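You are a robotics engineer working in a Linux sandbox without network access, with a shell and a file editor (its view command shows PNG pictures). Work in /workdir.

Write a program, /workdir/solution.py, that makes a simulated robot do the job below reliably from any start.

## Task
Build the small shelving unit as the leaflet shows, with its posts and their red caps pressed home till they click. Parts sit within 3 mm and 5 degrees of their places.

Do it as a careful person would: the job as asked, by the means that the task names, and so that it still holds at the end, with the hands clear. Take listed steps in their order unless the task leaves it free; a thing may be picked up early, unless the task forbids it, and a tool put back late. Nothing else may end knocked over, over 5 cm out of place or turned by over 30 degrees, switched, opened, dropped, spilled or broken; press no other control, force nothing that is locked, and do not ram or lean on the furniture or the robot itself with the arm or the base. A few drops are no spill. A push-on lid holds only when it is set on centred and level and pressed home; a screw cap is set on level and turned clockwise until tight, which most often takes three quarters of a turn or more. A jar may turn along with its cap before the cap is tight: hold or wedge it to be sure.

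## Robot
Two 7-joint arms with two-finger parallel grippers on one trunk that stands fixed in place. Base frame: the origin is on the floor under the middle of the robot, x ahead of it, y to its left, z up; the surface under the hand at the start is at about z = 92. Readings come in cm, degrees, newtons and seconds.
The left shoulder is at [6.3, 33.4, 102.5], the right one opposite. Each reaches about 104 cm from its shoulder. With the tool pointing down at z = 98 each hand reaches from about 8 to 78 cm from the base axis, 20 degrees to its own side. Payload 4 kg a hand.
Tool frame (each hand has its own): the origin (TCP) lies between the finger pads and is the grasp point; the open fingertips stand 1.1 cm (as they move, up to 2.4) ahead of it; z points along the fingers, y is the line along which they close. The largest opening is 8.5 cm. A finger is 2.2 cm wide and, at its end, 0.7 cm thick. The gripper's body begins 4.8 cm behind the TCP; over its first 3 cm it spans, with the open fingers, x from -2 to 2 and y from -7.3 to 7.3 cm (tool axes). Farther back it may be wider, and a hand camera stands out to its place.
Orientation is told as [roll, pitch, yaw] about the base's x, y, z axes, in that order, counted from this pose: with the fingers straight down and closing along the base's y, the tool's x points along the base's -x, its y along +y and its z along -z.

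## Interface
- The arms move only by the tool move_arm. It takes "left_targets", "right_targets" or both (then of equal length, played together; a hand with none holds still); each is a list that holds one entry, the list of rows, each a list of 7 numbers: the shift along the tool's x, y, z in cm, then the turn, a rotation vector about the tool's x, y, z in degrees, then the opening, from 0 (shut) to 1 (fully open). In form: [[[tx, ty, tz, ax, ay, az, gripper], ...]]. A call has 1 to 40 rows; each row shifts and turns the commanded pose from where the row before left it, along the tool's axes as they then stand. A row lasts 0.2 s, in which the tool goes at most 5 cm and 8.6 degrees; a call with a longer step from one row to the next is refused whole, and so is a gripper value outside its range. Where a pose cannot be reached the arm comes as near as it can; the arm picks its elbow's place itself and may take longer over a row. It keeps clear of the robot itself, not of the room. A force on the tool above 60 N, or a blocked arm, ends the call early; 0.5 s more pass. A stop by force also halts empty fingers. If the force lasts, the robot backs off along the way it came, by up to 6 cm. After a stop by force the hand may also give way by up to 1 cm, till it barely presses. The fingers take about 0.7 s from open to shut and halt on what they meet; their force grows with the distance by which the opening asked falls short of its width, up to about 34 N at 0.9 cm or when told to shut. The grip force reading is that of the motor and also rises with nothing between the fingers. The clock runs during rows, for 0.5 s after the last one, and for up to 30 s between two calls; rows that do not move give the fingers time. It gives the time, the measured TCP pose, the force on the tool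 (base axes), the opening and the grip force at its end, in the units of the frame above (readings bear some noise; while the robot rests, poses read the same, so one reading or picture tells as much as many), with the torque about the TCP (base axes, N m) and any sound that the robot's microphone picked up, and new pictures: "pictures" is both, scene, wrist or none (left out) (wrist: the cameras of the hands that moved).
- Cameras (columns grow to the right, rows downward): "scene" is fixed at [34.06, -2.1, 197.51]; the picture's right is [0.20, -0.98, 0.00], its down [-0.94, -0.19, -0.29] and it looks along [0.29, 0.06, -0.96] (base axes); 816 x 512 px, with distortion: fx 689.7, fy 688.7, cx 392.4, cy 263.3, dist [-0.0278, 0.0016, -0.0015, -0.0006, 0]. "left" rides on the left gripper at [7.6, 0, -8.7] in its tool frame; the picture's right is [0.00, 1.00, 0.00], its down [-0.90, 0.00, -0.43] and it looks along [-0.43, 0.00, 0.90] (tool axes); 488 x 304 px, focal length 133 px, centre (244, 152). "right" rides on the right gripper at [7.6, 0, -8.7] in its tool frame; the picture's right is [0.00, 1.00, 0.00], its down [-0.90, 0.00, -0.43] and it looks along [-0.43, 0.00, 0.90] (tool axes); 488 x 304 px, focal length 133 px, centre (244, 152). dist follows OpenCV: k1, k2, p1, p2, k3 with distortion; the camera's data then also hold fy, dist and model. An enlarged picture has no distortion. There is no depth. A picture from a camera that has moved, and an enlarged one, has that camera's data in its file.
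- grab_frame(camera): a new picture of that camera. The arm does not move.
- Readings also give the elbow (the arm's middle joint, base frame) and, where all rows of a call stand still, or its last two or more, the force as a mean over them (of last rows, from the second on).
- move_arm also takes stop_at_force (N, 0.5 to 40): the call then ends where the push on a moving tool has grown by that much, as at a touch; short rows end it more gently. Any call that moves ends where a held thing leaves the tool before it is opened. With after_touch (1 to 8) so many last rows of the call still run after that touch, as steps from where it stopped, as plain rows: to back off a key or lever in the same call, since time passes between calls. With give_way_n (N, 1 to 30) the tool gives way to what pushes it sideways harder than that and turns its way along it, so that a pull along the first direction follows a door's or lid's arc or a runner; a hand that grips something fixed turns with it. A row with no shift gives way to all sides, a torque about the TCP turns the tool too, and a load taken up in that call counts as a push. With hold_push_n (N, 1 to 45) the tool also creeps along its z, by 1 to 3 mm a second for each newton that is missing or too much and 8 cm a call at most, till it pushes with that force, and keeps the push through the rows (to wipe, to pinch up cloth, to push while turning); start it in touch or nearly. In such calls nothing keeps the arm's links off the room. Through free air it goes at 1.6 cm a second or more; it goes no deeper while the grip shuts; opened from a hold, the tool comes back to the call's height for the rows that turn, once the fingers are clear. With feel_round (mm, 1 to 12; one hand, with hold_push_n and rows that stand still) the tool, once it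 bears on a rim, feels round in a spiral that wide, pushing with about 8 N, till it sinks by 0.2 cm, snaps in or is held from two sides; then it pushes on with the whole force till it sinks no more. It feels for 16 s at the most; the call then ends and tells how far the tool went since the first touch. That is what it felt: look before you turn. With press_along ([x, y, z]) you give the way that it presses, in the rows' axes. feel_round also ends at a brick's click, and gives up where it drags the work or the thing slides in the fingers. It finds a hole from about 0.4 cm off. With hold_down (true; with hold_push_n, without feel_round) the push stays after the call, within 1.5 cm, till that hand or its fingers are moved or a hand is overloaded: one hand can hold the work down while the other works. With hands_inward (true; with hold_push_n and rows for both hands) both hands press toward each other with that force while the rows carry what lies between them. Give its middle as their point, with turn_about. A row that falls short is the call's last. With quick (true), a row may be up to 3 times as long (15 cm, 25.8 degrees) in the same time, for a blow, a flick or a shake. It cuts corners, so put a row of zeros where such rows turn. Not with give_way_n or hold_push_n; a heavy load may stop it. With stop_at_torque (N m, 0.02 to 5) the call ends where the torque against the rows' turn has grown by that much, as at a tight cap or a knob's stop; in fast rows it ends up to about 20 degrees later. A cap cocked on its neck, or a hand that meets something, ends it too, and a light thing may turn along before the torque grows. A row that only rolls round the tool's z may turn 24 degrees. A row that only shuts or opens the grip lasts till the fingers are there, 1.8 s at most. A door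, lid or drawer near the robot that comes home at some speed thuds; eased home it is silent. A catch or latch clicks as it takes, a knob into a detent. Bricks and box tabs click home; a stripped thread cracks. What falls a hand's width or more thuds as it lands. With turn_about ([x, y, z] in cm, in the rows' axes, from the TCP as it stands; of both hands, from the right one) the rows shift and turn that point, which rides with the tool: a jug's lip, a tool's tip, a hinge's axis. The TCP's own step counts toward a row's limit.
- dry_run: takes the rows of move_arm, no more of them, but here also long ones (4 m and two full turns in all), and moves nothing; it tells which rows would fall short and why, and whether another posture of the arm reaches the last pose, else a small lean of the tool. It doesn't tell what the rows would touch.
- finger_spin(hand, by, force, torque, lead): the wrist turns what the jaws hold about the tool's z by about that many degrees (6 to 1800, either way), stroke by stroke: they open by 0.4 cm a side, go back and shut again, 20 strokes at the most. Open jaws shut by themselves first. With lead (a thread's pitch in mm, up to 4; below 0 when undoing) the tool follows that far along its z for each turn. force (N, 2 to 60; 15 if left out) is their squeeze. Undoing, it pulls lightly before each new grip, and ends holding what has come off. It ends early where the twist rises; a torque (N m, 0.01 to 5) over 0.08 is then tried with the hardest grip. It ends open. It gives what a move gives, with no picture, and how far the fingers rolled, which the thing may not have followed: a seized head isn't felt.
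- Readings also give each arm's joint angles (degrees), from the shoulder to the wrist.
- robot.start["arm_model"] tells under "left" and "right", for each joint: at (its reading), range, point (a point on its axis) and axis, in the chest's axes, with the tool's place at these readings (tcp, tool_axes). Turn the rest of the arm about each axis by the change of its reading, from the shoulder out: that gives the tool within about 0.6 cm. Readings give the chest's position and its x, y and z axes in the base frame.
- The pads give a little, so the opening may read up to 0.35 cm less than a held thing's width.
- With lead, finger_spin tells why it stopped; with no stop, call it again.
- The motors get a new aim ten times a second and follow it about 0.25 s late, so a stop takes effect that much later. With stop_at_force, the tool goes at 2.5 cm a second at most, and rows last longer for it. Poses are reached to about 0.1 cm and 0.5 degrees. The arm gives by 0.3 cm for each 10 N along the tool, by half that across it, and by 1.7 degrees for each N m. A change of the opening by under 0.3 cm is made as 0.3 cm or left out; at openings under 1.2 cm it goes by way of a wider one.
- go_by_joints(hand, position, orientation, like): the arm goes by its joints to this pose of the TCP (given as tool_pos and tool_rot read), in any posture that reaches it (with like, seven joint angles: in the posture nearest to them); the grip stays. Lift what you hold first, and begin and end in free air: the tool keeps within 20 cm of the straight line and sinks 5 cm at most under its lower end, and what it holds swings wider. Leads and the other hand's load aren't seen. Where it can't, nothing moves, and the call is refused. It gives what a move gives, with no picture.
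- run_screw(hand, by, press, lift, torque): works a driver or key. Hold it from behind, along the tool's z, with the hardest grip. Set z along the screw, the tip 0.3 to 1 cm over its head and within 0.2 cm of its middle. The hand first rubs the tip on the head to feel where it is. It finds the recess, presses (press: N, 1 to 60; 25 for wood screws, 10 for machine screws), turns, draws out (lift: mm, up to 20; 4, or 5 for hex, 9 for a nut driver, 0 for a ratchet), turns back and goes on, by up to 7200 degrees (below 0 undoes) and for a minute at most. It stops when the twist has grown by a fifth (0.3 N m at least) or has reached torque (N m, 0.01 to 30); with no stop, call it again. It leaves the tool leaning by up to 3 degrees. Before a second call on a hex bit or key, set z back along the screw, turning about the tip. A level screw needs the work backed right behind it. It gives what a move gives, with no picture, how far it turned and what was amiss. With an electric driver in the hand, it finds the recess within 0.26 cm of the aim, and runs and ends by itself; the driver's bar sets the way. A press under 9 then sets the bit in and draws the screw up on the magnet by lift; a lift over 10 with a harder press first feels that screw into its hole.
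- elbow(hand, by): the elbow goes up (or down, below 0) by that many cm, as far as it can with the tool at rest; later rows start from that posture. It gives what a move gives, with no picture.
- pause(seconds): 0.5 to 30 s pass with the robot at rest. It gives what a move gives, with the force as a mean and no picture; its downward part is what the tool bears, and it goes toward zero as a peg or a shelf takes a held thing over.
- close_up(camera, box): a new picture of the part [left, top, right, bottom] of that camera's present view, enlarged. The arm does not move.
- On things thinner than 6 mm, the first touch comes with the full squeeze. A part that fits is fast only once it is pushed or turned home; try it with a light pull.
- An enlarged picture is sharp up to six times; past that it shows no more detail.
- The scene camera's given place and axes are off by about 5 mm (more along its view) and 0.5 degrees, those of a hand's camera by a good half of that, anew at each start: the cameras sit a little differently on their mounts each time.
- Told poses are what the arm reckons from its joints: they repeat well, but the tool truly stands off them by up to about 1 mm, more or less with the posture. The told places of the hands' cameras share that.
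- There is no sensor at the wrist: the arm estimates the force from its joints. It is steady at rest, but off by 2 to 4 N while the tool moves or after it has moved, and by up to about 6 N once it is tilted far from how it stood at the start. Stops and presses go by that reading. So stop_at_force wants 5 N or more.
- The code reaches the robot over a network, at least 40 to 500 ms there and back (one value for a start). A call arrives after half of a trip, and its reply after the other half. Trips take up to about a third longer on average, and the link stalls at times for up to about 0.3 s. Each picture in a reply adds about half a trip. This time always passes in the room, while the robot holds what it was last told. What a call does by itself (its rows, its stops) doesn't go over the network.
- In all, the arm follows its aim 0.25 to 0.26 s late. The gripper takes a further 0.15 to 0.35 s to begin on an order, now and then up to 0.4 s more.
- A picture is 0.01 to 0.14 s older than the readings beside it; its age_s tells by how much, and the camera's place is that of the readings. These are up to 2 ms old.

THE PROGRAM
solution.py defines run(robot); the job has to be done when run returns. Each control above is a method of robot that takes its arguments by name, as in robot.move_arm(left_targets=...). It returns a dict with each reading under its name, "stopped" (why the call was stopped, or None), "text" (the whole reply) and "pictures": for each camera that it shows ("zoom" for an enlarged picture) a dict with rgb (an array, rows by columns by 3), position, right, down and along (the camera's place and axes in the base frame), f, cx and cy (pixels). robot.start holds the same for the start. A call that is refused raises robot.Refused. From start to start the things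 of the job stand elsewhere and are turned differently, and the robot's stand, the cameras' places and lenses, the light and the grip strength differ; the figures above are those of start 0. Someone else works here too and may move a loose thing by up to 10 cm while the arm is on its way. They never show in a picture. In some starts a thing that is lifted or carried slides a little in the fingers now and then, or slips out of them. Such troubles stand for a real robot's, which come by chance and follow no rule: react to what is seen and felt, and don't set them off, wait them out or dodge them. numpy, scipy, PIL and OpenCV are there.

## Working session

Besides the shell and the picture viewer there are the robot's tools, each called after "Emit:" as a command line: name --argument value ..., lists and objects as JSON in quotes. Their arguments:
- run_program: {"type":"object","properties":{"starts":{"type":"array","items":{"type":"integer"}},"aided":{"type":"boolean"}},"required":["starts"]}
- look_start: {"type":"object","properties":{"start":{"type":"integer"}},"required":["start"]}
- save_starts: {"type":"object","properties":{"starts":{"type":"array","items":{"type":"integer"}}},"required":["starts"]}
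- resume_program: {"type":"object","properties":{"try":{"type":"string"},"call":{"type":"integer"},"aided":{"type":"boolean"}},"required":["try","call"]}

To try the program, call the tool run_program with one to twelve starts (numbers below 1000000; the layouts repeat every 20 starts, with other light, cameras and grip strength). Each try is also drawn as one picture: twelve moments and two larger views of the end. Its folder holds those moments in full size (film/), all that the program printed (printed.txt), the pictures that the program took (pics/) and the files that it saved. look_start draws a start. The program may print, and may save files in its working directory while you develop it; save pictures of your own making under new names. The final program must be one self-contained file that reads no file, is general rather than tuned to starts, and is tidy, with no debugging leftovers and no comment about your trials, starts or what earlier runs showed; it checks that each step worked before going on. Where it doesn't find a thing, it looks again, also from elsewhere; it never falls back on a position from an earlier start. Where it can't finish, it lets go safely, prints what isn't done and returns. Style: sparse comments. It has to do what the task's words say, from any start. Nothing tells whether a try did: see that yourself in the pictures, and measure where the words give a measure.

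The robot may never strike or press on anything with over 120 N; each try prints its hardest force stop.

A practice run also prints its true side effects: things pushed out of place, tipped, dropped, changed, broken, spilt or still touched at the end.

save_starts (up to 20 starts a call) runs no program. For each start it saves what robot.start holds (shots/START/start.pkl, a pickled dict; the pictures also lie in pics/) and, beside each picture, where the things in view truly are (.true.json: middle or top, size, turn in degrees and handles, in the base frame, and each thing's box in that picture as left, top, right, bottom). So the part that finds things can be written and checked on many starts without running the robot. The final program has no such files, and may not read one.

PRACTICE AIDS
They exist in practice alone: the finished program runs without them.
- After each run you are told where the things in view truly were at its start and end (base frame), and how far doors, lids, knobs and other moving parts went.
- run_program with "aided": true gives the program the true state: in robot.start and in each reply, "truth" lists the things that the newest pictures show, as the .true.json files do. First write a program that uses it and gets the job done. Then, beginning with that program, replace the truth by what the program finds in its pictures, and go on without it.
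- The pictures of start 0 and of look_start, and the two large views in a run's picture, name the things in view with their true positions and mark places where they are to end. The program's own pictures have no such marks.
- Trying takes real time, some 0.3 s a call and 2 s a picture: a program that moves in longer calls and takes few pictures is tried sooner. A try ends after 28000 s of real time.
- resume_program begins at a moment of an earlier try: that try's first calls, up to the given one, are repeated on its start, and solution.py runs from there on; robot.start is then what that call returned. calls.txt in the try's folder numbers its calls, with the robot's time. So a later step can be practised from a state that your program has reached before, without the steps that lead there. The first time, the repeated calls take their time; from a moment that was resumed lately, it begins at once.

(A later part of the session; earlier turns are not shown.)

```bash
cd /workdir/dev; ls -la; wc -l *.py; cat mk.sh; cat a_geom.py
```

```text
total 168
drwxr-xr-x 3 agent agent  4096 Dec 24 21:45 .
drwxr-xr-x 7 agent agent  4096 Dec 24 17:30 ..
-rw-r--r-- 1 agent agent  7805 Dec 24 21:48 a_geom.py
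-rw-r--r-- 1 agent agent 13460 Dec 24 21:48 b_motion.py
-rw-r--r-- 1 agent agent 14618 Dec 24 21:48 c_vision.py
-rw-r--r-- 1 agent agent 11907 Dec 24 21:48 d_scene.py
-rw-r--r-- 1 agent agent 23834 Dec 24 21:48 e_build.py
-rw-r--r-- 1 agent agent  3113 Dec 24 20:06 fake.py
-rw-r--r-- 1 agent agent  1050 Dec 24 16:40 grip.py
-rw-r--r-- 1 agent agent  1883 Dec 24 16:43 kin0.py
-rw-r--r-- 1 agent agent  2520 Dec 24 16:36 lib0.py
-rwxr-xr-x 1 agent agent   147 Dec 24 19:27 mk.sh
-rw-r--r-- 1 agent agent   512 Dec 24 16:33 mont.py
drwxr-xr-x 2 agent agent  4096 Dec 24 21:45 old1
-rw-r--r-- 1 agent agent   792 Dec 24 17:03 show.py
-rw-r--r-- 1 agent agent  1406 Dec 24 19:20 tv.py
-rw-r--r-- 1 agent agent  1359 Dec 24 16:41 vis0.py
-rw-r--r-- 1 agent agent  9126 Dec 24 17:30 x_mech.py
-rw-r--r-- 1 agent agent  1216 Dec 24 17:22 x_shelf.py
-rw-r--r-- 1 agent agent  8325 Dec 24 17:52 x_stat.py
-rw-r--r-- 1 agent agent  7951 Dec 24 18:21 x_stat2.py
-rw-r--r-- 1 agent agent   708 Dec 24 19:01 x_survey.py
-rw-r--r-- 1 agent agent  3873 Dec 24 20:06 z_log.py
   210 a_geom.py
   264 b_motion.py
   296 c_vision.py
   219 d_scene.py
   513 e_build.py
    44 fake.py
    21 grip.py
    32 kin0.py
    47 lib0.py
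    12 mont.py
    14 show.py
    24 tv.py
    24 vis0.py
   122 x_mech.py
    23 x_shelf.py
   125 x_stat.py
   117 x_stat2.py
    14 x_survey.py
    65 z_log.py
  2186 total
#!/bin/sh
# usage: mk.sh [extra dev parts...]
cd /workdir/dev && cat a_geom.py b_motion.py c_vision.py d_scene.py e_build.py "$@" > ../solution.py
"""Builds the small shelving unit: posts, short spacers, shelf, long spacers, shelf, caps.

Lengths are in cm and angles in degrees. Poses are 4x4 matrices in the base frame; a part's
own frame has its origin in the middle of its foot and z along its axis.
"""
import copy
import itertools
from collections import Counter
from dataclasses import dataclass

import cv2
import numpy as np
from scipy import ndimage, optimize
from scipy.spatial.transform import Rotation

UP = np.array([0.0, 0.0, 1.0])
DOWN_TOOL = np.diag([-1.0, 1.0, -1.0])
TABLE_Z, BOARD_THICKNESS = 92.0, 1.2
FULL_OPENING, FINGER_WIDTH = 8.5, 2.2

# The kit: radius and height of its round parts, and where the four corner tubes are.
ROUND = {"post": (0.6, 19.0), "short spacer": (0.98, 4.5), "long spacer": (0.98, 6.5),
         "cap": (0.95, 1.8), "holder": (1.25, 2.8), "peg": (0.6, 2.0), "post top": (0.6, 0.93)}
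CORNERS = np.array([[9.0, 5.0, 0.0], [-9.0, 5.0, 0.0], [-9.0, -5.0, 0.0], [9.0, -5.0, 0.0]])
PLATE = np.array([22.0, 14.0, 0.8])
SOCKET_RADIUS, SOCKET_TOP = 1.13, 3.0
SLEEVE_RADIUS, SHELF_HEIGHT, SHELF_FLOOR, RAIL_RADIUS = 1.08, 2.2, 0.3, 0.2
BORE, CHAMFER = 0.65, 0.15
POST_BEVEL, CAP_BEVEL = (0.2, 0.33), (0.35, 0.35)
LEAFLET, LEAFLET_LEAN = np.array([30.0, 41.6, 0.0]), 31.0


class Trouble(Exception):
    """A step could not be done."""


class Astray(Trouble):
    """A part is not where it was thought to be."""


def turn(axis, degrees):
    return Rotation.from_euler(axis, degrees, degrees=True).as_matrix()


def pose(position=(0, 0, 0), rotation=np.eye(3)):
    out = np.eye(4)
    out[:3, :3], out[:3, 3] = rotation, position
    return out


def poses(points, rotations=(np.eye(3),)):
    """Every rotation at every point."""
    frames = np.tile(np.eye(4), (len(rotations), len(points), 1, 1))
    frames[..., :3, 3], frames[..., :3, :3] = points, np.array(rotations)[:, None]
    return frames.reshape(-1, 4, 4)


def along(axes):
    """Rotations whose z is the given axis and whose x points as far down as it can."""
    x, y, z = np.transpose(axes)
    return Rotation.from_euler("ZY", np.transpose([np.arctan2(y, x), np.arctan2(np.hypot(x, y), z)])).as_matrix()


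LYING = turn("y", 90)
CAMERA = pose([7.6, 0, -8.7], turn("y", -25.5) @ turn("z", 90))
PICTURE, FOCUS = np.array([488, 304]), 133.0
LEAFLET_SHEET = pose(UP * 0.8, turn("y", LEAFLET_LEAN - 90)) @ pose([LEAFLET[0] / 2, 0, 0])


def apply(frame, points):
    return np.asarray(points, float) @ frame[:3, :3].T + frame[:3, 3]


def shifted(frame, by):
    return pose(frame[:3, 3] + by, frame[:3, :3])


def nudged(frame, six):
    """The frame after a shift and a turn (radians) along its own axes."""
    return frame @ pose(six[:3], Rotation.from_rotvec(six[3:]).as_matrix())


def unit(v):
    return v / np.linalg.norm(v, axis=-1, keepdims=True)


def angle_between(a, b):
    return np.degrees(np.arccos(np.clip(unit(a) @ unit(b), -1, 1)))


def hand_rotation(heading, tilt):
    """Fingers lean from straight down toward the heading, with the camera on the upper side."""
    return turn("z", heading) @ turn("y", -tilt) @ DOWN_TOOL @ turn("z", 180)


def between(a, b, step, degrees):
    """Poses on the straight way from a to b, without a."""
    spin = Rotation.from_matrix(a[:3, :3].T @ b[:3, :3]).as_rotvec()
    shift = b[:3, 3] - a[:3, 3]
    n = int(np.ceil(max(np.linalg.norm(shift) / step, np.degrees(np.linalg.norm(spin)) / degrees, 1e-6)))
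    return [pose(a[:3, 3] + shift * t, a[:3, :3] @ Rotation.from_rotvec(spin * t).as_matrix())
            for t in np.arange(1, n + 1) / n]


def ring(radius, z, count=16):
    a = np.arange(count) * 2 * np.pi / count
    return np.stack([radius * np.cos(a), radius * np.sin(a), np.full(count, float(z))], 1)


def box_points(low, high, step=1.3):
    counts = np.ceil(np.abs(np.subtract(high, low)) / step).astype(int) + 1
    return np.stack(np.meshgrid(*map(np.linspace, low, high, counts), indexing="ij"), -1).reshape(-1, 3)


@dataclass
class Solid:
    """A cylinder (size: radius, height) or a box (size: three lengths) standing on its frame."""
    frame: np.ndarray
    size: tuple

    def distance(self, points):
        p = (points - self.frame[:3, 3]) @ self.frame[:3, :3]
        axial = np.abs(p[..., 2] - self.size[-1] / 2) - self.size[-1] / 2
        if len(self.size) == 2:
            d = [np.hypot(p[..., 0], p[..., 1]) - self.size[0], axial]
        else:
            d = [np.abs(p[..., 0]) - self.size[0] / 2, np.abs(p[..., 1]) - self.size[1] / 2, axial]
        return np.sqrt(sum(np.maximum(x, 0) ** 2 for x in d)) + np.minimum(np.maximum.reduce(d), 0)

    @property
    def top(self):
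        return self.frame[2, 3] + self.size[-1]

    def points(self):
        if len(self.size) == 2:
            heights = np.linspace(0, self.size[1], int(self.size[1] / 1.5) + 2)
            return apply(self.frame, np.vstack([ring(self.size[0], z, 8) for z in heights]))
        x, y, z = self.size
        return apply(self.frame, box_points((-x / 2, -y / 2, 0), (x / 2, y / 2, z), 2.5))


@dataclass(eq=False)
class Part:
    kind: str
    frame: np.ndarray

    @classmethod
    def around(cls, kind, middle, axis):
        return cls(kind, pose(middle - axis * ROUND[kind][1] / 2, along(axis)))

    @property
    def height(self):
        return ROUND[self.kind][1] if self.kind in ROUND else SHELF_HEIGHT if self.kind == "shelf" else SOCKET_TOP

    @property
    def foot(self):
        return self.frame[:3, 3]

    @property
    def axis(self):
        return self.frame[:3, 2]

    @property
    def middle(self):
        return self.foot + self.axis * self.height / 2

    @property
    def upright(self):
        return self.axis[2] > 0.97

    def core(self):
        """Points on the part's axis, or on those of its corner tubes."""
        along = np.outer(np.linspace(0.8, self.height - 0.8, int(self.height / 1.6) + 1), UP)
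        return apply(self.frame, along if self.kind in ROUND else (CORNERS[:, None] + along).reshape(-1, 3))

    def offset(self, other):
        """How far the other part is from being in this one's place, whichever way round it is."""
        gaps = np.linalg.norm(self.core()[:, None] - other.core(), axis=2).min(1).max()
        return max(gaps, np.linalg.norm(self.axis - other.axis)) if self.kind == "cap" else gaps

    def points(self):
        return np.vstack([solid.points() for solid in self.solids()])

    def solids(self):
        if self.kind in ROUND:
            return [Solid(self.frame, ROUND[self.kind])]
        if self.kind == "leaflet":
            return [Solid(self.frame @ LEAFLET_SHEET @ pose(-UP), (LEAFLET[0] + 1.5, LEAFLET[1] + 1.5, 1.2))]
        if self.kind == "base":
            boxes, radius = [((0, 0, 0), tuple(PLATE))], SOCKET_RADIUS
        else:
            (x, y, _), wall = CORNERS[0], 2 * RAIL_RADIUS
            boxes, radius = [((0, 0, 0), (2 * x, 2 * y, SHELF_FLOOR))], SLEEVE_RADIUS
            for side in (1, -1):
                boxes += [((0, side * y, 0), (2 * x, wall, SHELF_HEIGHT)), ((side * x, 0, 0), (wall, 2 * y, SHELF_HEIGHT))]
        return ([Solid(self.frame @ pose(place), size) for place, size in boxes]
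                + [Solid(self.frame @ pose(corner), (radius, self.height)) for corner in CORNERS])


def clearance(points, solids, far=12.0):
    """Least distance, up to far, from each set of points (last two axes) to any of the solids."""
    sets = points.reshape(-1, *points.shape[-2:])
    centres = sets.mean(1)
    sizes = np.linalg.norm(sets - centres[:, None], axis=2).max(1)
    least = np.full(len(sets), far)
    for solid in solids:
        near = solid.distance(centres) - sizes < least
        if near.any():
            least[near] = np.minimum(least[near], solid.distance(sets[near]).min(1))
    return least.reshape(points.shape[:-2])
```

```bash
cd /workdir/dev; cat b_motion.py; cat c_vision.py
```

```text
def finger_tip(width):
    return -3.35 + np.sqrt(5.7 ** 2 - (width / 2 - 0.67) ** 2)


def hand_pieces(width):
    """Convex pieces of the hand, each as points in the tool frame; the two pads come first."""
    tip, inner = finger_tip(width), width / 2
    hinge = np.array([inner + 0.65, tip - 4.85])
    knuckle = np.array([5.7 + 0.06 * width, -6.9 - 0.22 * width])

    def link(a, b, half, thick):
        return np.array([[x, y + dy, z] for y, z in np.linspace(a, b, 6)
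                         for x in (-half, 0, half) for dy in (-thick, thick)])

    finger = [np.vstack([box_points((-1.1, inner, tip - 3.75), (1.1, inner + 0.75, tip)),
                         box_points((-0.8, inner + 1.4, tip - 3.75), (0.8, inner + 1.4, tip - 0.8))]),
              link(hinge + (0.4, 1.1), (1.3, -8.4), 1.95, 0.7),
              link(hinge + (1.8, 0.2), knuckle, 1.4, 0.7),
              link(knuckle, (3.0, -9.0), 1.4, 0.7)]
    pieces = [piece * (1, side, 1) for piece in finger for side in (1, -1)]
    return pieces + [box_points((-1.6, -2.5, -10.5), (1.6, 2.5, -4.8), 1.7),
                     np.vstack([ring(3.8, z) for z in np.arange(-26.4, -10, 2.0)]),
                     box_points((-5.7, -2.7, -12.4), (-3.0, 2.7, -8.5)),
                     box_points((3.5, -4.7, -17.0), (7.9, 4.7, -14.4), 2.4),
                     box_points((6.5, -1.3, -11.5), (9.6, 1.3, -8.2), 1.7)]


class Chain:
    """Kinematics of one arm; every method works on a batch of postures."""

    def __init__(self, start, side):
        model = start["arm_model"][side]
        chest, origin = np.array(start["chest axes"]), np.array(start["chest position"])
        self.zero, self.range = np.array(model["at"]), np.array(model["range"])
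        self.axes = unit(np.array(model["axis"]) @ chest)
        self.points = np.array(model["point"]) @ chest + origin
        self.tcp = np.array(model["tcp"]) @ chest + origin
        self.rotation = Rotation.from_matrix((np.array(model["tool_axes"]) @ chest).T).as_matrix()
        self.cross = np.array([np.cross(np.eye(3), a) for a in self.axes])

    def forward(self, q):
        change = np.radians(q - self.zero)
        rot, shift = np.tile(np.eye(3), (len(q), 1, 1)), np.zeros((len(q), 3))
        points, axes = [], []
        for i, k in enumerate(self.cross):
            points.append(rot @ self.points[i] + shift)
            axes.append(rot @ self.axes[i])
            a = change[:, i, None, None]
            rot = rot @ (np.eye(3) + np.sin(a) * k + (1 - np.cos(a)) * (k @ k))
            shift = points[-1] - rot @ self.points[i]
        return rot @ self.tcp + shift, rot @ self.rotation, np.stack(points, 1), np.stack(axes, 1)

    def solve(self, q, goal, steps):
        """Least joint motion toward the goal poses, which is also how the robot follows rows."""
        for _ in range(steps):
            tcp, rot, points, axes = self.forward(q)
            miss = np.hstack([(goal[..., :3, 3] - tcp) / 30,
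                              Rotation.from_matrix(goal[..., :3, :3] @ rot.transpose(0, 2, 1)).as_rotvec()])
            jac = np.concatenate([np.cross(axes, tcp[:, None] - points) / 30, axes], 2)
            step = (jac @ np.linalg.solve(jac.transpose(0, 2, 1) @ jac + 1e-4 * np.eye(6), miss[..., None]))[..., 0]
            q = q + np.degrees(step / np.maximum(1, np.abs(step).max(1, keepdims=True) / 0.5))
        return q, 30 * np.linalg.norm(miss, axis=1)

    def inside(self, q):
        return np.all((q > self.range[:, 0] + 4) & (q < self.range[:, 1] - 4), 1) & (q[:, 3] > 14)

    def strain(self, q):
        """Grows toward the joints' ends, a straight wrist or elbow and a low or twisted elbow."""
        room = np.minimum(q - self.range[:, 0], self.range[:, 1] - q)
        wanted = np.array([30, 20, 30, 14, 30, 14, 30])
        elbow = self.forward(q)[2][:, 3, 2] - self.points[1, 2]
        return (np.sum(np.maximum(0, 1 - room / wanted) ** 2, 1) * 12
                + np.maximum(0, 1 - q[:, 5] / 35) ** 2 * 10 + (q[:, 2] / 55) ** 2
                + np.maximum(0, 1 - q[:, 3] / 40) ** 2 * 10
                + np.maximum(0, 1 - elbow / 32) ** 2 * 20)

    def links(self, q):
        """Points along the upper arm and the forearm."""
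        joints = self.forward(q)[2]
        t = np.linspace(0, 1, 8)[1:, None]
        return np.concatenate([joints[:, a, None] * (1 - t) + joints[:, b, None] * t for a, b in ((1, 3), (3, 5))], 1)


@dataclass
class Plan:
    cost: float
    choice: int
    path: list
    first: np.ndarray
    last: np.ndarray


class Arm:
    LINK_RADIUS = 6.0

    def __init__(self, robot, side):
        self.robot, self.side = robot, side
        self.outward = 1 if side == "left" else -1
        self.mount = np.zeros(6)
        self.chain = Chain(robot.start, side)
        self.opening = 1.0
        self.load = self.hold = self.source = None
        self.clicks = 0
        self.read(robot.start)
        self.aim = self.frame
        self.resting = self.solids()

    def read(self, reply):
        self.frame = pose(reply[self.side + "_tool_pos"], turn("xyz", reply[self.side + "_tool_rot"]) @ DOWN_TOOL)
        self.q = np.array(reply[self.side + "_joint angles"])
        self.width = reply[self.side + "_grip_width"]
        self.force = np.array(reply[self.side + "_contact_force"])
        self.stopped = reply["stopped"]
        self.clicks += any(line.startswith("heard") and ("snap" in line or "click" in line)
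                           for line in reply["text"].splitlines())
        if self.load is not None and (self.width < 0.1 or "left the tool" in (self.stopped or "")):
            kind, self.load, self.aim = self.load.kind, None, self.frame
            raise Astray(f"the {kind} slipped from the fingers")

    def play(self, rows, **options):
        for i in range(0, len(rows), 40):
            self.read(self.robot.move_arm(**{self.side + "_targets": [rows[i:i + 40]]}, pictures="none", **options))
            if self.stopped:
                along_line = "row's line" in self.stopped
                self.aim = pose(self.frame[:3, 3], self.aim[:3, :3]) if along_line else self.frame
                break

    def line(self, goal, step=3.0, **options):
        rows = []
        for frame in between(self.aim, goal, step, 7.0):
            move = np.linalg.inv(self.aim) @ frame
            spin = Rotation.from_matrix(move[:3, :3]).as_rotvec(degrees=True)
            rows.append([*move[:3, 3].tolist(), *spin.tolist(), self.opening])
            self.aim = frame
        self.play(rows, **options)

    def lift(self, height, step=3.0, **options):
        self.line(shifted(self.aim, UP * height), step, **options)

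    def trim(self, goal, step=1.0, **options):
        """In free air: brings the measured pose, rather than the commanded one, to the goal."""
        self.line(goal @ np.linalg.inv(self.frame) @ self.aim, step, **options)

    def grip(self, width):
        self.opening = float(np.clip(width / FULL_OPENING, 0, 1))
        self.play([[0.0] * 6 + [self.opening]])

    def push_down(self, force, sideways=np.zeros(3), rows=5, **options):
        step, down = np.array([sideways / rows, -UP]) @ self.aim[:3, :3]
        self.play([[*step.tolist(), 0.0, 0.0, 0.0, self.opening]] * rows, hold_push_n=force, press_along=down.tolist(), **options)
        self.aim = pose(self.frame[:3, 3], self.aim[:3, :3])

    def held(self):
        return Part(self.load.kind, self.frame @ self.load.frame)

    def look(self, points, margin, masked=True):
        """An enlarged picture that takes in the points with a margin round them."""
        points = (points[:, None] + np.vstack([np.eye(3), -np.eye(3)]) * margin).reshape(-1, 3)
        local = apply(np.linalg.inv(self.frame @ CAMERA), points)
        pixels = local[:, :2] / np.maximum(local[:, 2:], 0.5) * FOCUS + PICTURE / 2
        low, high = pixels.min(0).clip(0, PICTURE), pixels.max(0).clip(0, PICTURE)
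        share = np.clip(np.max((high - low) / PICTURE), 0.2, 1.0)
        return self.view((low + high) / 2, share, np.linalg.norm(local.mean(0)), masked)

    def view(self, middle, share, distance, masked=True):
        half = PICTURE / 2 * share
        middle = np.clip(middle, half, PICTURE - half)
        box = np.round([*(middle - half), *(middle + half)]).astype(int).tolist()
        return View(self.robot.close_up(camera=self.side, box=box)["pictures"]["zoom"], self, distance, masked)

    def swing(self, goal, q):
        angles = Rotation.from_matrix(goal[:3, :3] @ DOWN_TOOL).as_euler("xyz", degrees=True)
        self.read(self.robot.go_by_joints(hand=self.side, position=goal[:3, 3].tolist(),
                                          orientation=angles.tolist(), like=q.tolist()))
        self.aim = self.frame if self.stopped else goal

    def outline(self):
        """Points of the hand and of what it holds, in the tool frame."""
        return np.vstack(hand_pieces(self.width) + ([] if self.load is None else [self.load.points()]))

    def solids(self):
        """This arm as an obstacle for the other one."""
        joints = self.chain.forward(self.q[None])[2][0]
        out = []
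        for a, b, radius in ((joints[1], joints[3], 6.5), (joints[3], joints[5], 6.5), (joints[5], self.frame[:3, 3], 9.0)):
            rot = Rotation.align_vectors([b - a], [UP])[0].as_matrix()
            out.append(Solid(pose(a - 5 * unit(b - a), rot), (radius, np.linalg.norm(b - a) + 10)))
        return out

    def plans(self, paths, solids, costs=None):
        """Postures in which the hand can follow one of the paths (equally long lists of poses), best first."""
        paths = np.array(paths)
        q, choice = [], []
        for i, path in enumerate(paths):
            wrist = path[0, :3, 3] - 31 * path[0, :3, 2] - self.chain.points[1]
            azimuth = np.degrees(np.arctan2(wrist[1], wrist[0])) * self.chain.axes[0, 2]
            for swivel, roll in itertools.product((-55, -25, 0, 25, 55), (-60, 60)):
                q.append([azimuth + 0.6 * swivel, 30, swivel, 85, roll, 65, 0])
                choice.append(i)
        q, choice = np.array(q), np.array(choice)
        first = (self.chain.solve(q, paths[choice, 0], 25)[0] + 180) % 360 - 180
        q, worst, good = first, np.zeros(len(q)), np.ones(len(q), bool)
        for k in range(paths.shape[1]):
            q, miss = self.chain.solve(q, paths[choice, k], 4)
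            room = clearance(self.chain.links(q), solids) - self.LINK_RADIUS
            good &= self.chain.inside(q) & (miss < 0.2) & (room > 1.0) & (q[:, 5] > 10)
            worst = np.maximum(worst, self.chain.strain(q) + np.maximum(0, 4 - room) * 0.5)
        total = worst + (0 if costs is None else np.asarray(costs)[choice])
        return [Plan(total[i], choice[i], list(paths[choice[i]]), first[i], q[i]) for i in np.argsort(total) if good[i]]

    def swing_is_clear(self, a, b, solids, margin):
        q = np.linspace(a, b, int(np.abs(b - a).max() / 2.5) + 2)
        tcp, rot = self.chain.forward(q)[:2]
        if np.linalg.norm(tcp - np.linspace(tcp[0], tcp[-1], len(q)), axis=1).max() > 7:
            return False
        if tcp[:, 2].min() < min(tcp[0, 2], tcp[-1, 2]) - 3:
            return False
        room = clearance(self.outline()[::2] @ rot.transpose(0, 2, 1) + tcp[:, None], solids)
        return room.min() > margin and clearance(self.chain.links(q), solids).min() > self.LINK_RADIUS + 0.5

    def route(self, plan, legs, detour, solids):
        """Stops on a bowed way to the plan's start, with the joints changing evenly; None if it isn't clear."""
        goal = plan.path[0]
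        ends = np.array([apply(frame, self.outline()) for frame in (self.frame, goal)])
        margin = min(2.0, clearance(ends, solids).min() - 1.0)
        stops, last = [], self.q
        for share in np.arange(1, legs + 1) / legs:
            frame, q = goal, plan.first
            if share < 1:
                guess = (self.q + (plan.first - self.q) * share)[None]
                position = self.frame[:3, 3] * (1 - share) + goal[:3, 3] * share
                position += np.sqrt(np.sin(np.pi * share)) * np.array([-detour[0], 0, detour[1]])
                frame = pose(position, self.chain.forward(guess)[1][0])
                (q,), miss = self.chain.solve(guess, frame, 12)
                if miss[0] > 0.2 or not self.chain.inside(q[None])[0]:
                    return None
            if not self.swing_is_clear(last, q, solids, margin):
                return None
            stops.append((frame, q))
            last = q
        return stops

    def travel(self, plans, solids):
        """Goes by the joints to the start of the best plan that has a clear way; returns that plan or None."""
        ways = [(1, (0, 0)), (3, (0, 0)), (4, (3, 3)), (5, (0, 8)), (5, (10, 4)), (5, (8, 12)), (6, (20, 5)), (6, (18, 16))]
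        plans = sorted(plans, key=lambda p: p.cost + np.abs(p.first - self.q).sum() / 100)
        for group in (plans[:3], plans[3:40:4]):
            for (legs, detour), plan in itertools.product(ways, group):
                stops = self.route(plan, legs, detour, solids)
                if stops and self.follow(stops):
                    return plan
        return None

    def follow(self, stops):
        try:
            for frame, q in stops:
                self.swing(frame, q)
                if self.stopped:
                    return False
        except self.robot.Refused:
            return False
        return True


def ramp(x, low, high):
    return np.clip((x - low) / (high - low), 0, 1)


def above_most(x):
    return ramp(x - np.percentile(x, 85), 0, 0.07)


FEATURES = {
    "yellow": lambda r, g, b: ramp((g - b) / (g + 12), 0.42, 0.76),
    "blue": lambda r, g, b: ramp((b - r) / (b + 12), 0.1, 0.55),
    "red": lambda r, g, b: ramp((r - g) / (r + 12), 0.28, 0.6),
    "brown": lambda r, g, b: above_most((r - g) / (r + 12)),
    "wood": lambda r, g, b: ramp((r - b) / (r + 12), 0.18, 0.4),
    "white": lambda r, g, b: ramp(b / (r + 12), 0.6, 0.85) * ramp(b, 60, 130),
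    "dark": lambda r, g, b: -np.log(r + g + 30),
    "any": lambda r, g, b: np.log(np.dstack([r, g, b]) + 15),
}
FEATURES["paired"] = FEATURES["any"]
COLOURS = {"short spacer": "yellow", "long spacer": "blue", "cap": "red"}


def strokes(start, end, count):
    """Cuts the way between two batches of values into so many strokes of five values each."""
    share = ((np.arange(count)[:, None] + np.linspace(0.1, 0.9, 5)) / count)[..., None]
    return start[:, None, None] * (1 - share) + end[:, None, None] * share


def curve(start, end, count):
    """Strokes between two places given as (radius, angle, height)."""
    ends = [np.stack(np.broadcast_arrays(*place), -1) for place in (start, end)]
    radius, angle, height = np.moveaxis(strokes(*ends, count), -1, 0)
    return np.stack([radius * np.cos(angle), radius * np.sin(angle), height], -1)


def rim(eye, radius, length, depth=0.0):
    """A circle in that end of a cylinder which faces the eye, if one does."""
    above = eye[:, 2] > length / 2
    height = np.where(above, length - depth, depth)
    radius = radius * (np.abs(eye[:, 2] - length / 2) - length / 2 > 0.2 * np.hypot(eye[:, 0], eye[:, 1]))
    return curve((radius, 0, height), (radius, np.where(above, 2, -2) * np.pi, height), 4)


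def tangents(eye, radius):
    facing = np.arctan2(eye[:, 1], eye[:, 0])
    half = np.arccos(radius / np.maximum(np.hypot(eye[:, 0], eye[:, 1]), radius))
    return facing + half, facing - half


def flanks(eye, radius, low, high, count, taper=0.0):
    """The straight edges of a cylinder, in pairs: the right ones, then the left ones."""
    right, left = tangents(eye, radius)
    return np.concatenate([curve((radius, right, low), (radius - taper, right, high), count),
                           curve((radius - taper, left, high), (radius, left, low), count)[:, ::-1]], 1)


def ends(eye, radius, length, top=(0, 0), bottom=(0, 0)):
    """The curved edges of a cylinder whose ends may be bevelled by (radius, length)."""
    right, left = tangents(eye, radius)
    arcs = []
    for (inward, along), z, sign, start, end in ((top, length, 1, right, left), (bottom, 0, -1, left, right)):
        flat = along * np.hypot(eye[:, 0], eye[:, 1]) > inward * np.abs(eye[:, 2] - z)
        r, height, beyond = radius - inward * flat, z - sign * along * ~flat, sign * (eye[:, 2] - z) > 0
        arcs.append(curve((r, start, height), (r, end + sign * 2 * np.pi * beyond, height), 3))
    return np.concatenate(arcs, 1)


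def tube(eye, radius, length, count, bevel=(0, 0)):
    lines = [flanks(eye, radius, 0, length - bevel[1], count), ends(eye, radius, length, bevel)]
    if any(bevel):
        lines.insert(0, flanks(eye, radius, length - bevel[1], length, 1, bevel[0]))
    return np.concatenate(lines, 1)


def slab(eye, size, count, margin=0.0):
    """Silhouette of a flat box, seen from above."""
    corners = np.sign(CORNERS) * size / 2
    lines = []
    for a, b in zip(corners, np.roll(corners, -1, 0)):
        way = unit(b - a)
        level = np.outer((eye - a) @ np.cross(way, UP) < 0, UP * size[2])
        lines.append(strokes(a + way * margin + level, b - way * margin + level, count))
    return np.concatenate(lines, 1)


def within(frame, eye, lines):
    return apply(frame, lines(apply(np.linalg.inv(frame), eye)))


def outline(kind, eye, close=False):
    """(feature, strokes) that eyes at these places in a part's frame see; the feature lies to their left."""
    if kind in ROUND:
        radius, length = ROUND[kind]
        if kind == "post":
            return [("paired", flanks(eye, radius, POST_BEVEL[1], length - POST_BEVEL[1], 6)),
                    ("any", ends(eye, radius, length, POST_BEVEL, POST_BEVEL)),
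                    ("any", rim(eye, radius - POST_BEVEL[0], length))]
        if kind == "post top":
            return [("any", tube(eye, radius, length, 1, POST_BEVEL)[:, :-3]), ("any", rim(eye, radius - POST_BEVEL[0], length))]
        if kind == "holder":
            return [("brown", tube(eye, radius, length, 1))]
        if kind == "cap":
            return [("red", tube(eye, radius, length, 1, CAP_BEVEL)), ("dark", rim(eye, BORE * (eye[:, 2] < 0), length, CHAMFER))]
        lines = [(COLOURS[kind], tube(eye, radius, length, 2)), ("dark", rim(eye, BORE, length, CHAMFER))]
        if close:
            # The glossy sides lose their colour when they are seen at a slant.
            lines += [("any", flanks(eye, radius, 0, length / 2, 1)), ("any", ends(eye, radius, length)),
                      ("any", rim(eye, radius, length))]
        return lines
    if kind == "leaflet":
        return [("white", within(LEAFLET_SHEET, eye, lambda e: slab(e, LEAFLET, 4)))]
    if kind == "socket":
        return [("dark", rim(eye, BORE, SOCKET_TOP, CHAMFER))]
    if kind == "base":
        return [("dark", slab(eye, PLATE, 3))] + [("dark", rim(eye, BORE, SOCKET_TOP, CHAMFER) + c) for c in CORNERS]
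    lines = [("dark", slab(eye, 2 * CORNERS[0] + 2 * RAIL_RADIUS, 2, 2.0))]
    for a, b in zip(CORNERS, np.roll(CORNERS, -1, 0)):
        way, length = unit(b - a), np.linalg.norm(b - a)
        rail = pose(a + UP * (SHELF_HEIGHT - RAIL_RADIUS), np.array([UP, np.cross(way, UP), way]).T)
        lines += [("dark", within(rail, eye, lambda e: flanks(e, RAIL_RADIUS, 1.5, length - 1.5, 2))),
                  ("dark", tube(eye - a, SLEEVE_RADIUS, SHELF_HEIGHT, 1) + a),
                  ("any", rim(eye, BORE, SHELF_HEIGHT, CHAMFER) + a)]
    return lines


class View:
    """One picture of a hand's camera."""

    def __init__(self, picture, arm, distance, masked=True):
        self.arm, self.scale = arm, picture["f"] / distance
        self.rgb = picture["rgb"].astype(np.float32)
        axes = np.array([picture["right"], picture["down"], picture["along"]]).T
        self.told = pose(picture["position"], Rotation.from_matrix(axes).as_matrix())
        self.f, self.centre = picture["f"], np.float32([picture["cx"], picture["cy"]]) - 0.5
        self.earlier = None
        self.hidden = np.zeros(self.rgb.shape[:2], np.uint8)
        self.hide([apply(arm.frame, piece) for piece in hand_pieces(arm.width)[:9] if masked])

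    def hide(self, pieces):
        self.maps, self.hidden = {}, self.hidden.copy()
        for piece in pieces:
            cv2.fillConvexPoly(self.hidden, cv2.convexHull(self.project(piece).clip(-9999, 9999).astype(np.int32)), 1)

    def without(self, parts):
        view = copy.copy(self)
        view.hide([part.points() for part in parts])
        return view

    @property
    def frame(self):
        return nudged(self.told, self.arm.mount)

    def pixels(self, local):
        return local[..., :2] / np.maximum(local[..., 2:], 1e-3) * self.f + self.centre

    def project(self, points):
        return self.pixels(apply(np.linalg.inv(self.frame), points))

    def covers(self, kind, frames):
        points = Part(kind, np.eye(4)).core() @ frames[:, :3, :3].transpose(0, 2, 1) + frames[:, None, :3, 3]
        return np.any(np.all(np.abs(self.project(points) / PICTURE - 0.5) < 0.5, 2), 1) | (kind == "socket")

    def sample(self, feature, blur, pixels):
        if (feature, blur) not in self.maps:
            image = cv2.GaussianBlur(FEATURES[feature](*cv2.split(self.rgb)), (0, 0), blur)
            image[self.hidden > 0] = np.nan
            self.maps[feature, blur] = image
        flat = pixels.reshape(len(pixels), -1, 2).clip(-9, 9999)
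        values = cv2.remap(self.maps[feature, blur], flat, None, cv2.INTER_LINEAR, borderValue=(np.nan,) * 4)
        return values.reshape(*pixels.shape[:-1], -1)

    def at(self, feature, points):
        """The feature where each of the points is seen; NaN for those out of sight."""
        return self.sample(feature, 1.0, self.project(points).astype(np.float32))[..., 0]

    def match(self, kind, frames, blur):
        """For each pose: the mean contrast along the part's outline, and the share of it that is in sight."""
        local = np.linalg.inv(self.frame) @ frames
        eye = -np.einsum("nji,nj->ni", local[:, :3, :3], local[:, :3, 3])
        blur = 2 ** (np.round(2 * np.log2(max(0.7, blur * self.scale))) / 2)
        scores, seen, weights = [], [], []
        for feature, lines in outline(kind, eye, self.scale > 20):
            points = lines.reshape(len(lines), -1, 3) @ local[:, :3, :3].transpose(0, 2, 1) + local[:, None, :3, 3]
            points = points.reshape(lines.shape).astype(np.float32)
            pixels = self.pixels(points)
            way = np.gradient(pixels, axis=2)
            length = np.linalg.norm(way, axis=-1, keepdims=True) + 1e-6
            left = way[..., ::-1] * np.float32([1, -1]) / length * float(1.2 * blur + 0.4)
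            step = self.sample(feature, blur, pixels + left) - self.sample(feature, blur, pixels - left)
            seen.append(np.isfinite(step[..., 0]).mean(2))
            step = np.nan_to_num(step).mean(2)
            step = step[..., 0] if step.shape[-1] == 1 else np.sqrt(np.mean(step ** 2, -1))
            if feature == "paired":
                step = np.tile(np.sqrt(np.prod(np.split(step, 2, 1), 0)), 2)
            scores.append(step / (np.abs(step) + 0.25))
            weights.append(np.clip(length.sum((2, 3)) * points[:, :, 2, 2] / self.f, 1e-6, 1.5))
        return [np.average(np.hstack(values), 1, np.hstack(weights)) for values in (scores, seen)]


def rate(kind, views, frames, blur):
    """How well each pose explains the views, from about 0 to 0.7."""
    sums = np.zeros((2, len(frames)))
    for view in views:
        inside = np.flatnonzero(view.covers(kind, frames))
        for batch in np.array_split(inside, len(inside) // 2000 + 1) if len(inside) else ():
            sums[:, batch] += view.match(kind, frames[batch], blur)
    return mean_score(*sums, len(views))


def novelty(kind, views, frames, blur):
    """The rating, less that for what was already to be seen there in earlier pictures."""
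    scores = rate(kind, views, frames, blur)
    best = np.argsort(-scores)[:3000]
    earlier = rate(kind, [view.earlier for view in views if view.earlier], frames[best], blur)
    out = np.full(len(frames), -1.0)
    out[best] = scores[best] - 0.7 * np.maximum(0, earlier)
    return out


def mean_score(total, seen, count):
    return total / np.maximum(seen + 0.1, min(0.4 * count, 1.3))


def middles(kind, frames):
    return frames[:, :3, 3] + frames[:, :3, 2] * Part(kind, frames[0]).height / 2


def refine(part, views, spread, finest=0.04, effort=70, stiffness=0.002, riders=()):
    """The best pose near the part's, and its score; spread holds shifts and turns about its own middle.

    Riders are other parts that move with it.
    """
    spread = np.array([*spread[:3], *np.radians(spread[3:])])
    free = np.flatnonzero(spread)
    middle = pose(UP * part.height / 2)
    sights = [(view, other.kind, np.linalg.inv(part.frame) @ other.frame) for view in views for other in (part, *riders)
              if view.covers(other.kind, other.frame[None])[0]]
    if not sights:
        return part, 0.0

    def frames(samples):
        six = np.zeros((len(samples), 6))
        six[:, free] = samples * spread[free]
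        moves = np.tile(np.eye(4), (len(six), 1, 1))
        moves[:, :3, :3], moves[:, :3, 3] = Rotation.from_rotvec(six[:, 3:]).as_matrix(), six[:, :3]
        return part.frame @ middle @ moves @ np.linalg.inv(middle)

    def weigh(batch, blur):
        return np.sum([view.match(kind, batch @ place, blur) for view, kind, place in sights], 0)

    random = np.random.default_rng(0)
    best, cover = np.zeros(len(free)), np.eye(len(free))
    for blur in np.geomspace(max(0.4 * np.median(spread[:3]), finest), finest, 8 + 2 * len(free)):
        samples = np.vstack([best, random.multivariate_normal(best, cover, effort * len(free))])
        total, seen = weigh(frames(samples), blur)
        score = total / (seen.mean() + 0.1) - stiffness * np.sum(samples ** 2, 1)
        elite = samples[np.argsort(-score)[:len(samples) // 8]]
        cover = 0.3 * cover + (elite - best).T @ (elite - best) / len(elite)
        best = elite.mean(0)
    frame = frames(best[None])
    return Part(part.kind, frame[0]), mean_score(*weigh(frame, finest), len(views))[0]


def search(kind, views, frames, blur, spread, count, rating=rate):
    """The best few poses among the frames, refined, with their scores; no two are in the same place."""
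    scores, places, found = rating(kind, views, frames, blur), middles(kind, frames), []
    for _ in range(count if len(frames) else 0):
        best = np.argmax(scores)
        part = refine(Part(kind, frames[best]), views, spread, 0.08, 30)[0]
        found.append((part, rating(kind, views, part.frame[None], 0.08)[0]))
        for place in (places[best], part.middle):
            scores[np.linalg.norm(places - place, axis=1) < max(3.5 * blur, part.height / 3)] = -1
    return sorted(found, key=lambda pair: -pair[1])


def calibrate(base, views, arms):
    """Finds the base, the board's height and how each camera sits on its mount from the sockets in all views."""
    marks = []
    for view, corner in itertools.product(views, CORNERS):
        socket, score = refine(Part("socket", base.frame @ pose(corner)), [view], (0.35, 0.35, 0, 0, 0, 0))
        if score > 0.3:
            mouth = UP * (SOCKET_TOP - CHAMFER)
            marks.append((view, corner + mouth, view.project(socket.foot + mouth)))

    def misses(x):
        frame = nudged(base.frame, [*x[:3], 0, 0, x[3]])
        for arm, mount in zip(arms, x[4:].reshape(-1, 6)):
            arm.mount = mount
        off = [(view.project(apply(frame, point)) - pixel) / view.f / 0.002 for view, point, pixel in marks]
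        return np.concatenate(off + [arm.mount / np.repeat([0.25, 0.005], 3) for arm in arms])

    fit = optimize.least_squares(misses, np.zeros(4 + 6 * len(arms)), loss="soft_l1", f_scale=2.0, x_scale="jac")
    good = np.sum(np.abs(misses(fit.x)[:2 * len(marks)]).reshape(-1, 2).max(1) < 4)
    return Part("base", nudged(base.frame, [*fit.x[:3], 0, 0, fit.x[3]])), good
```

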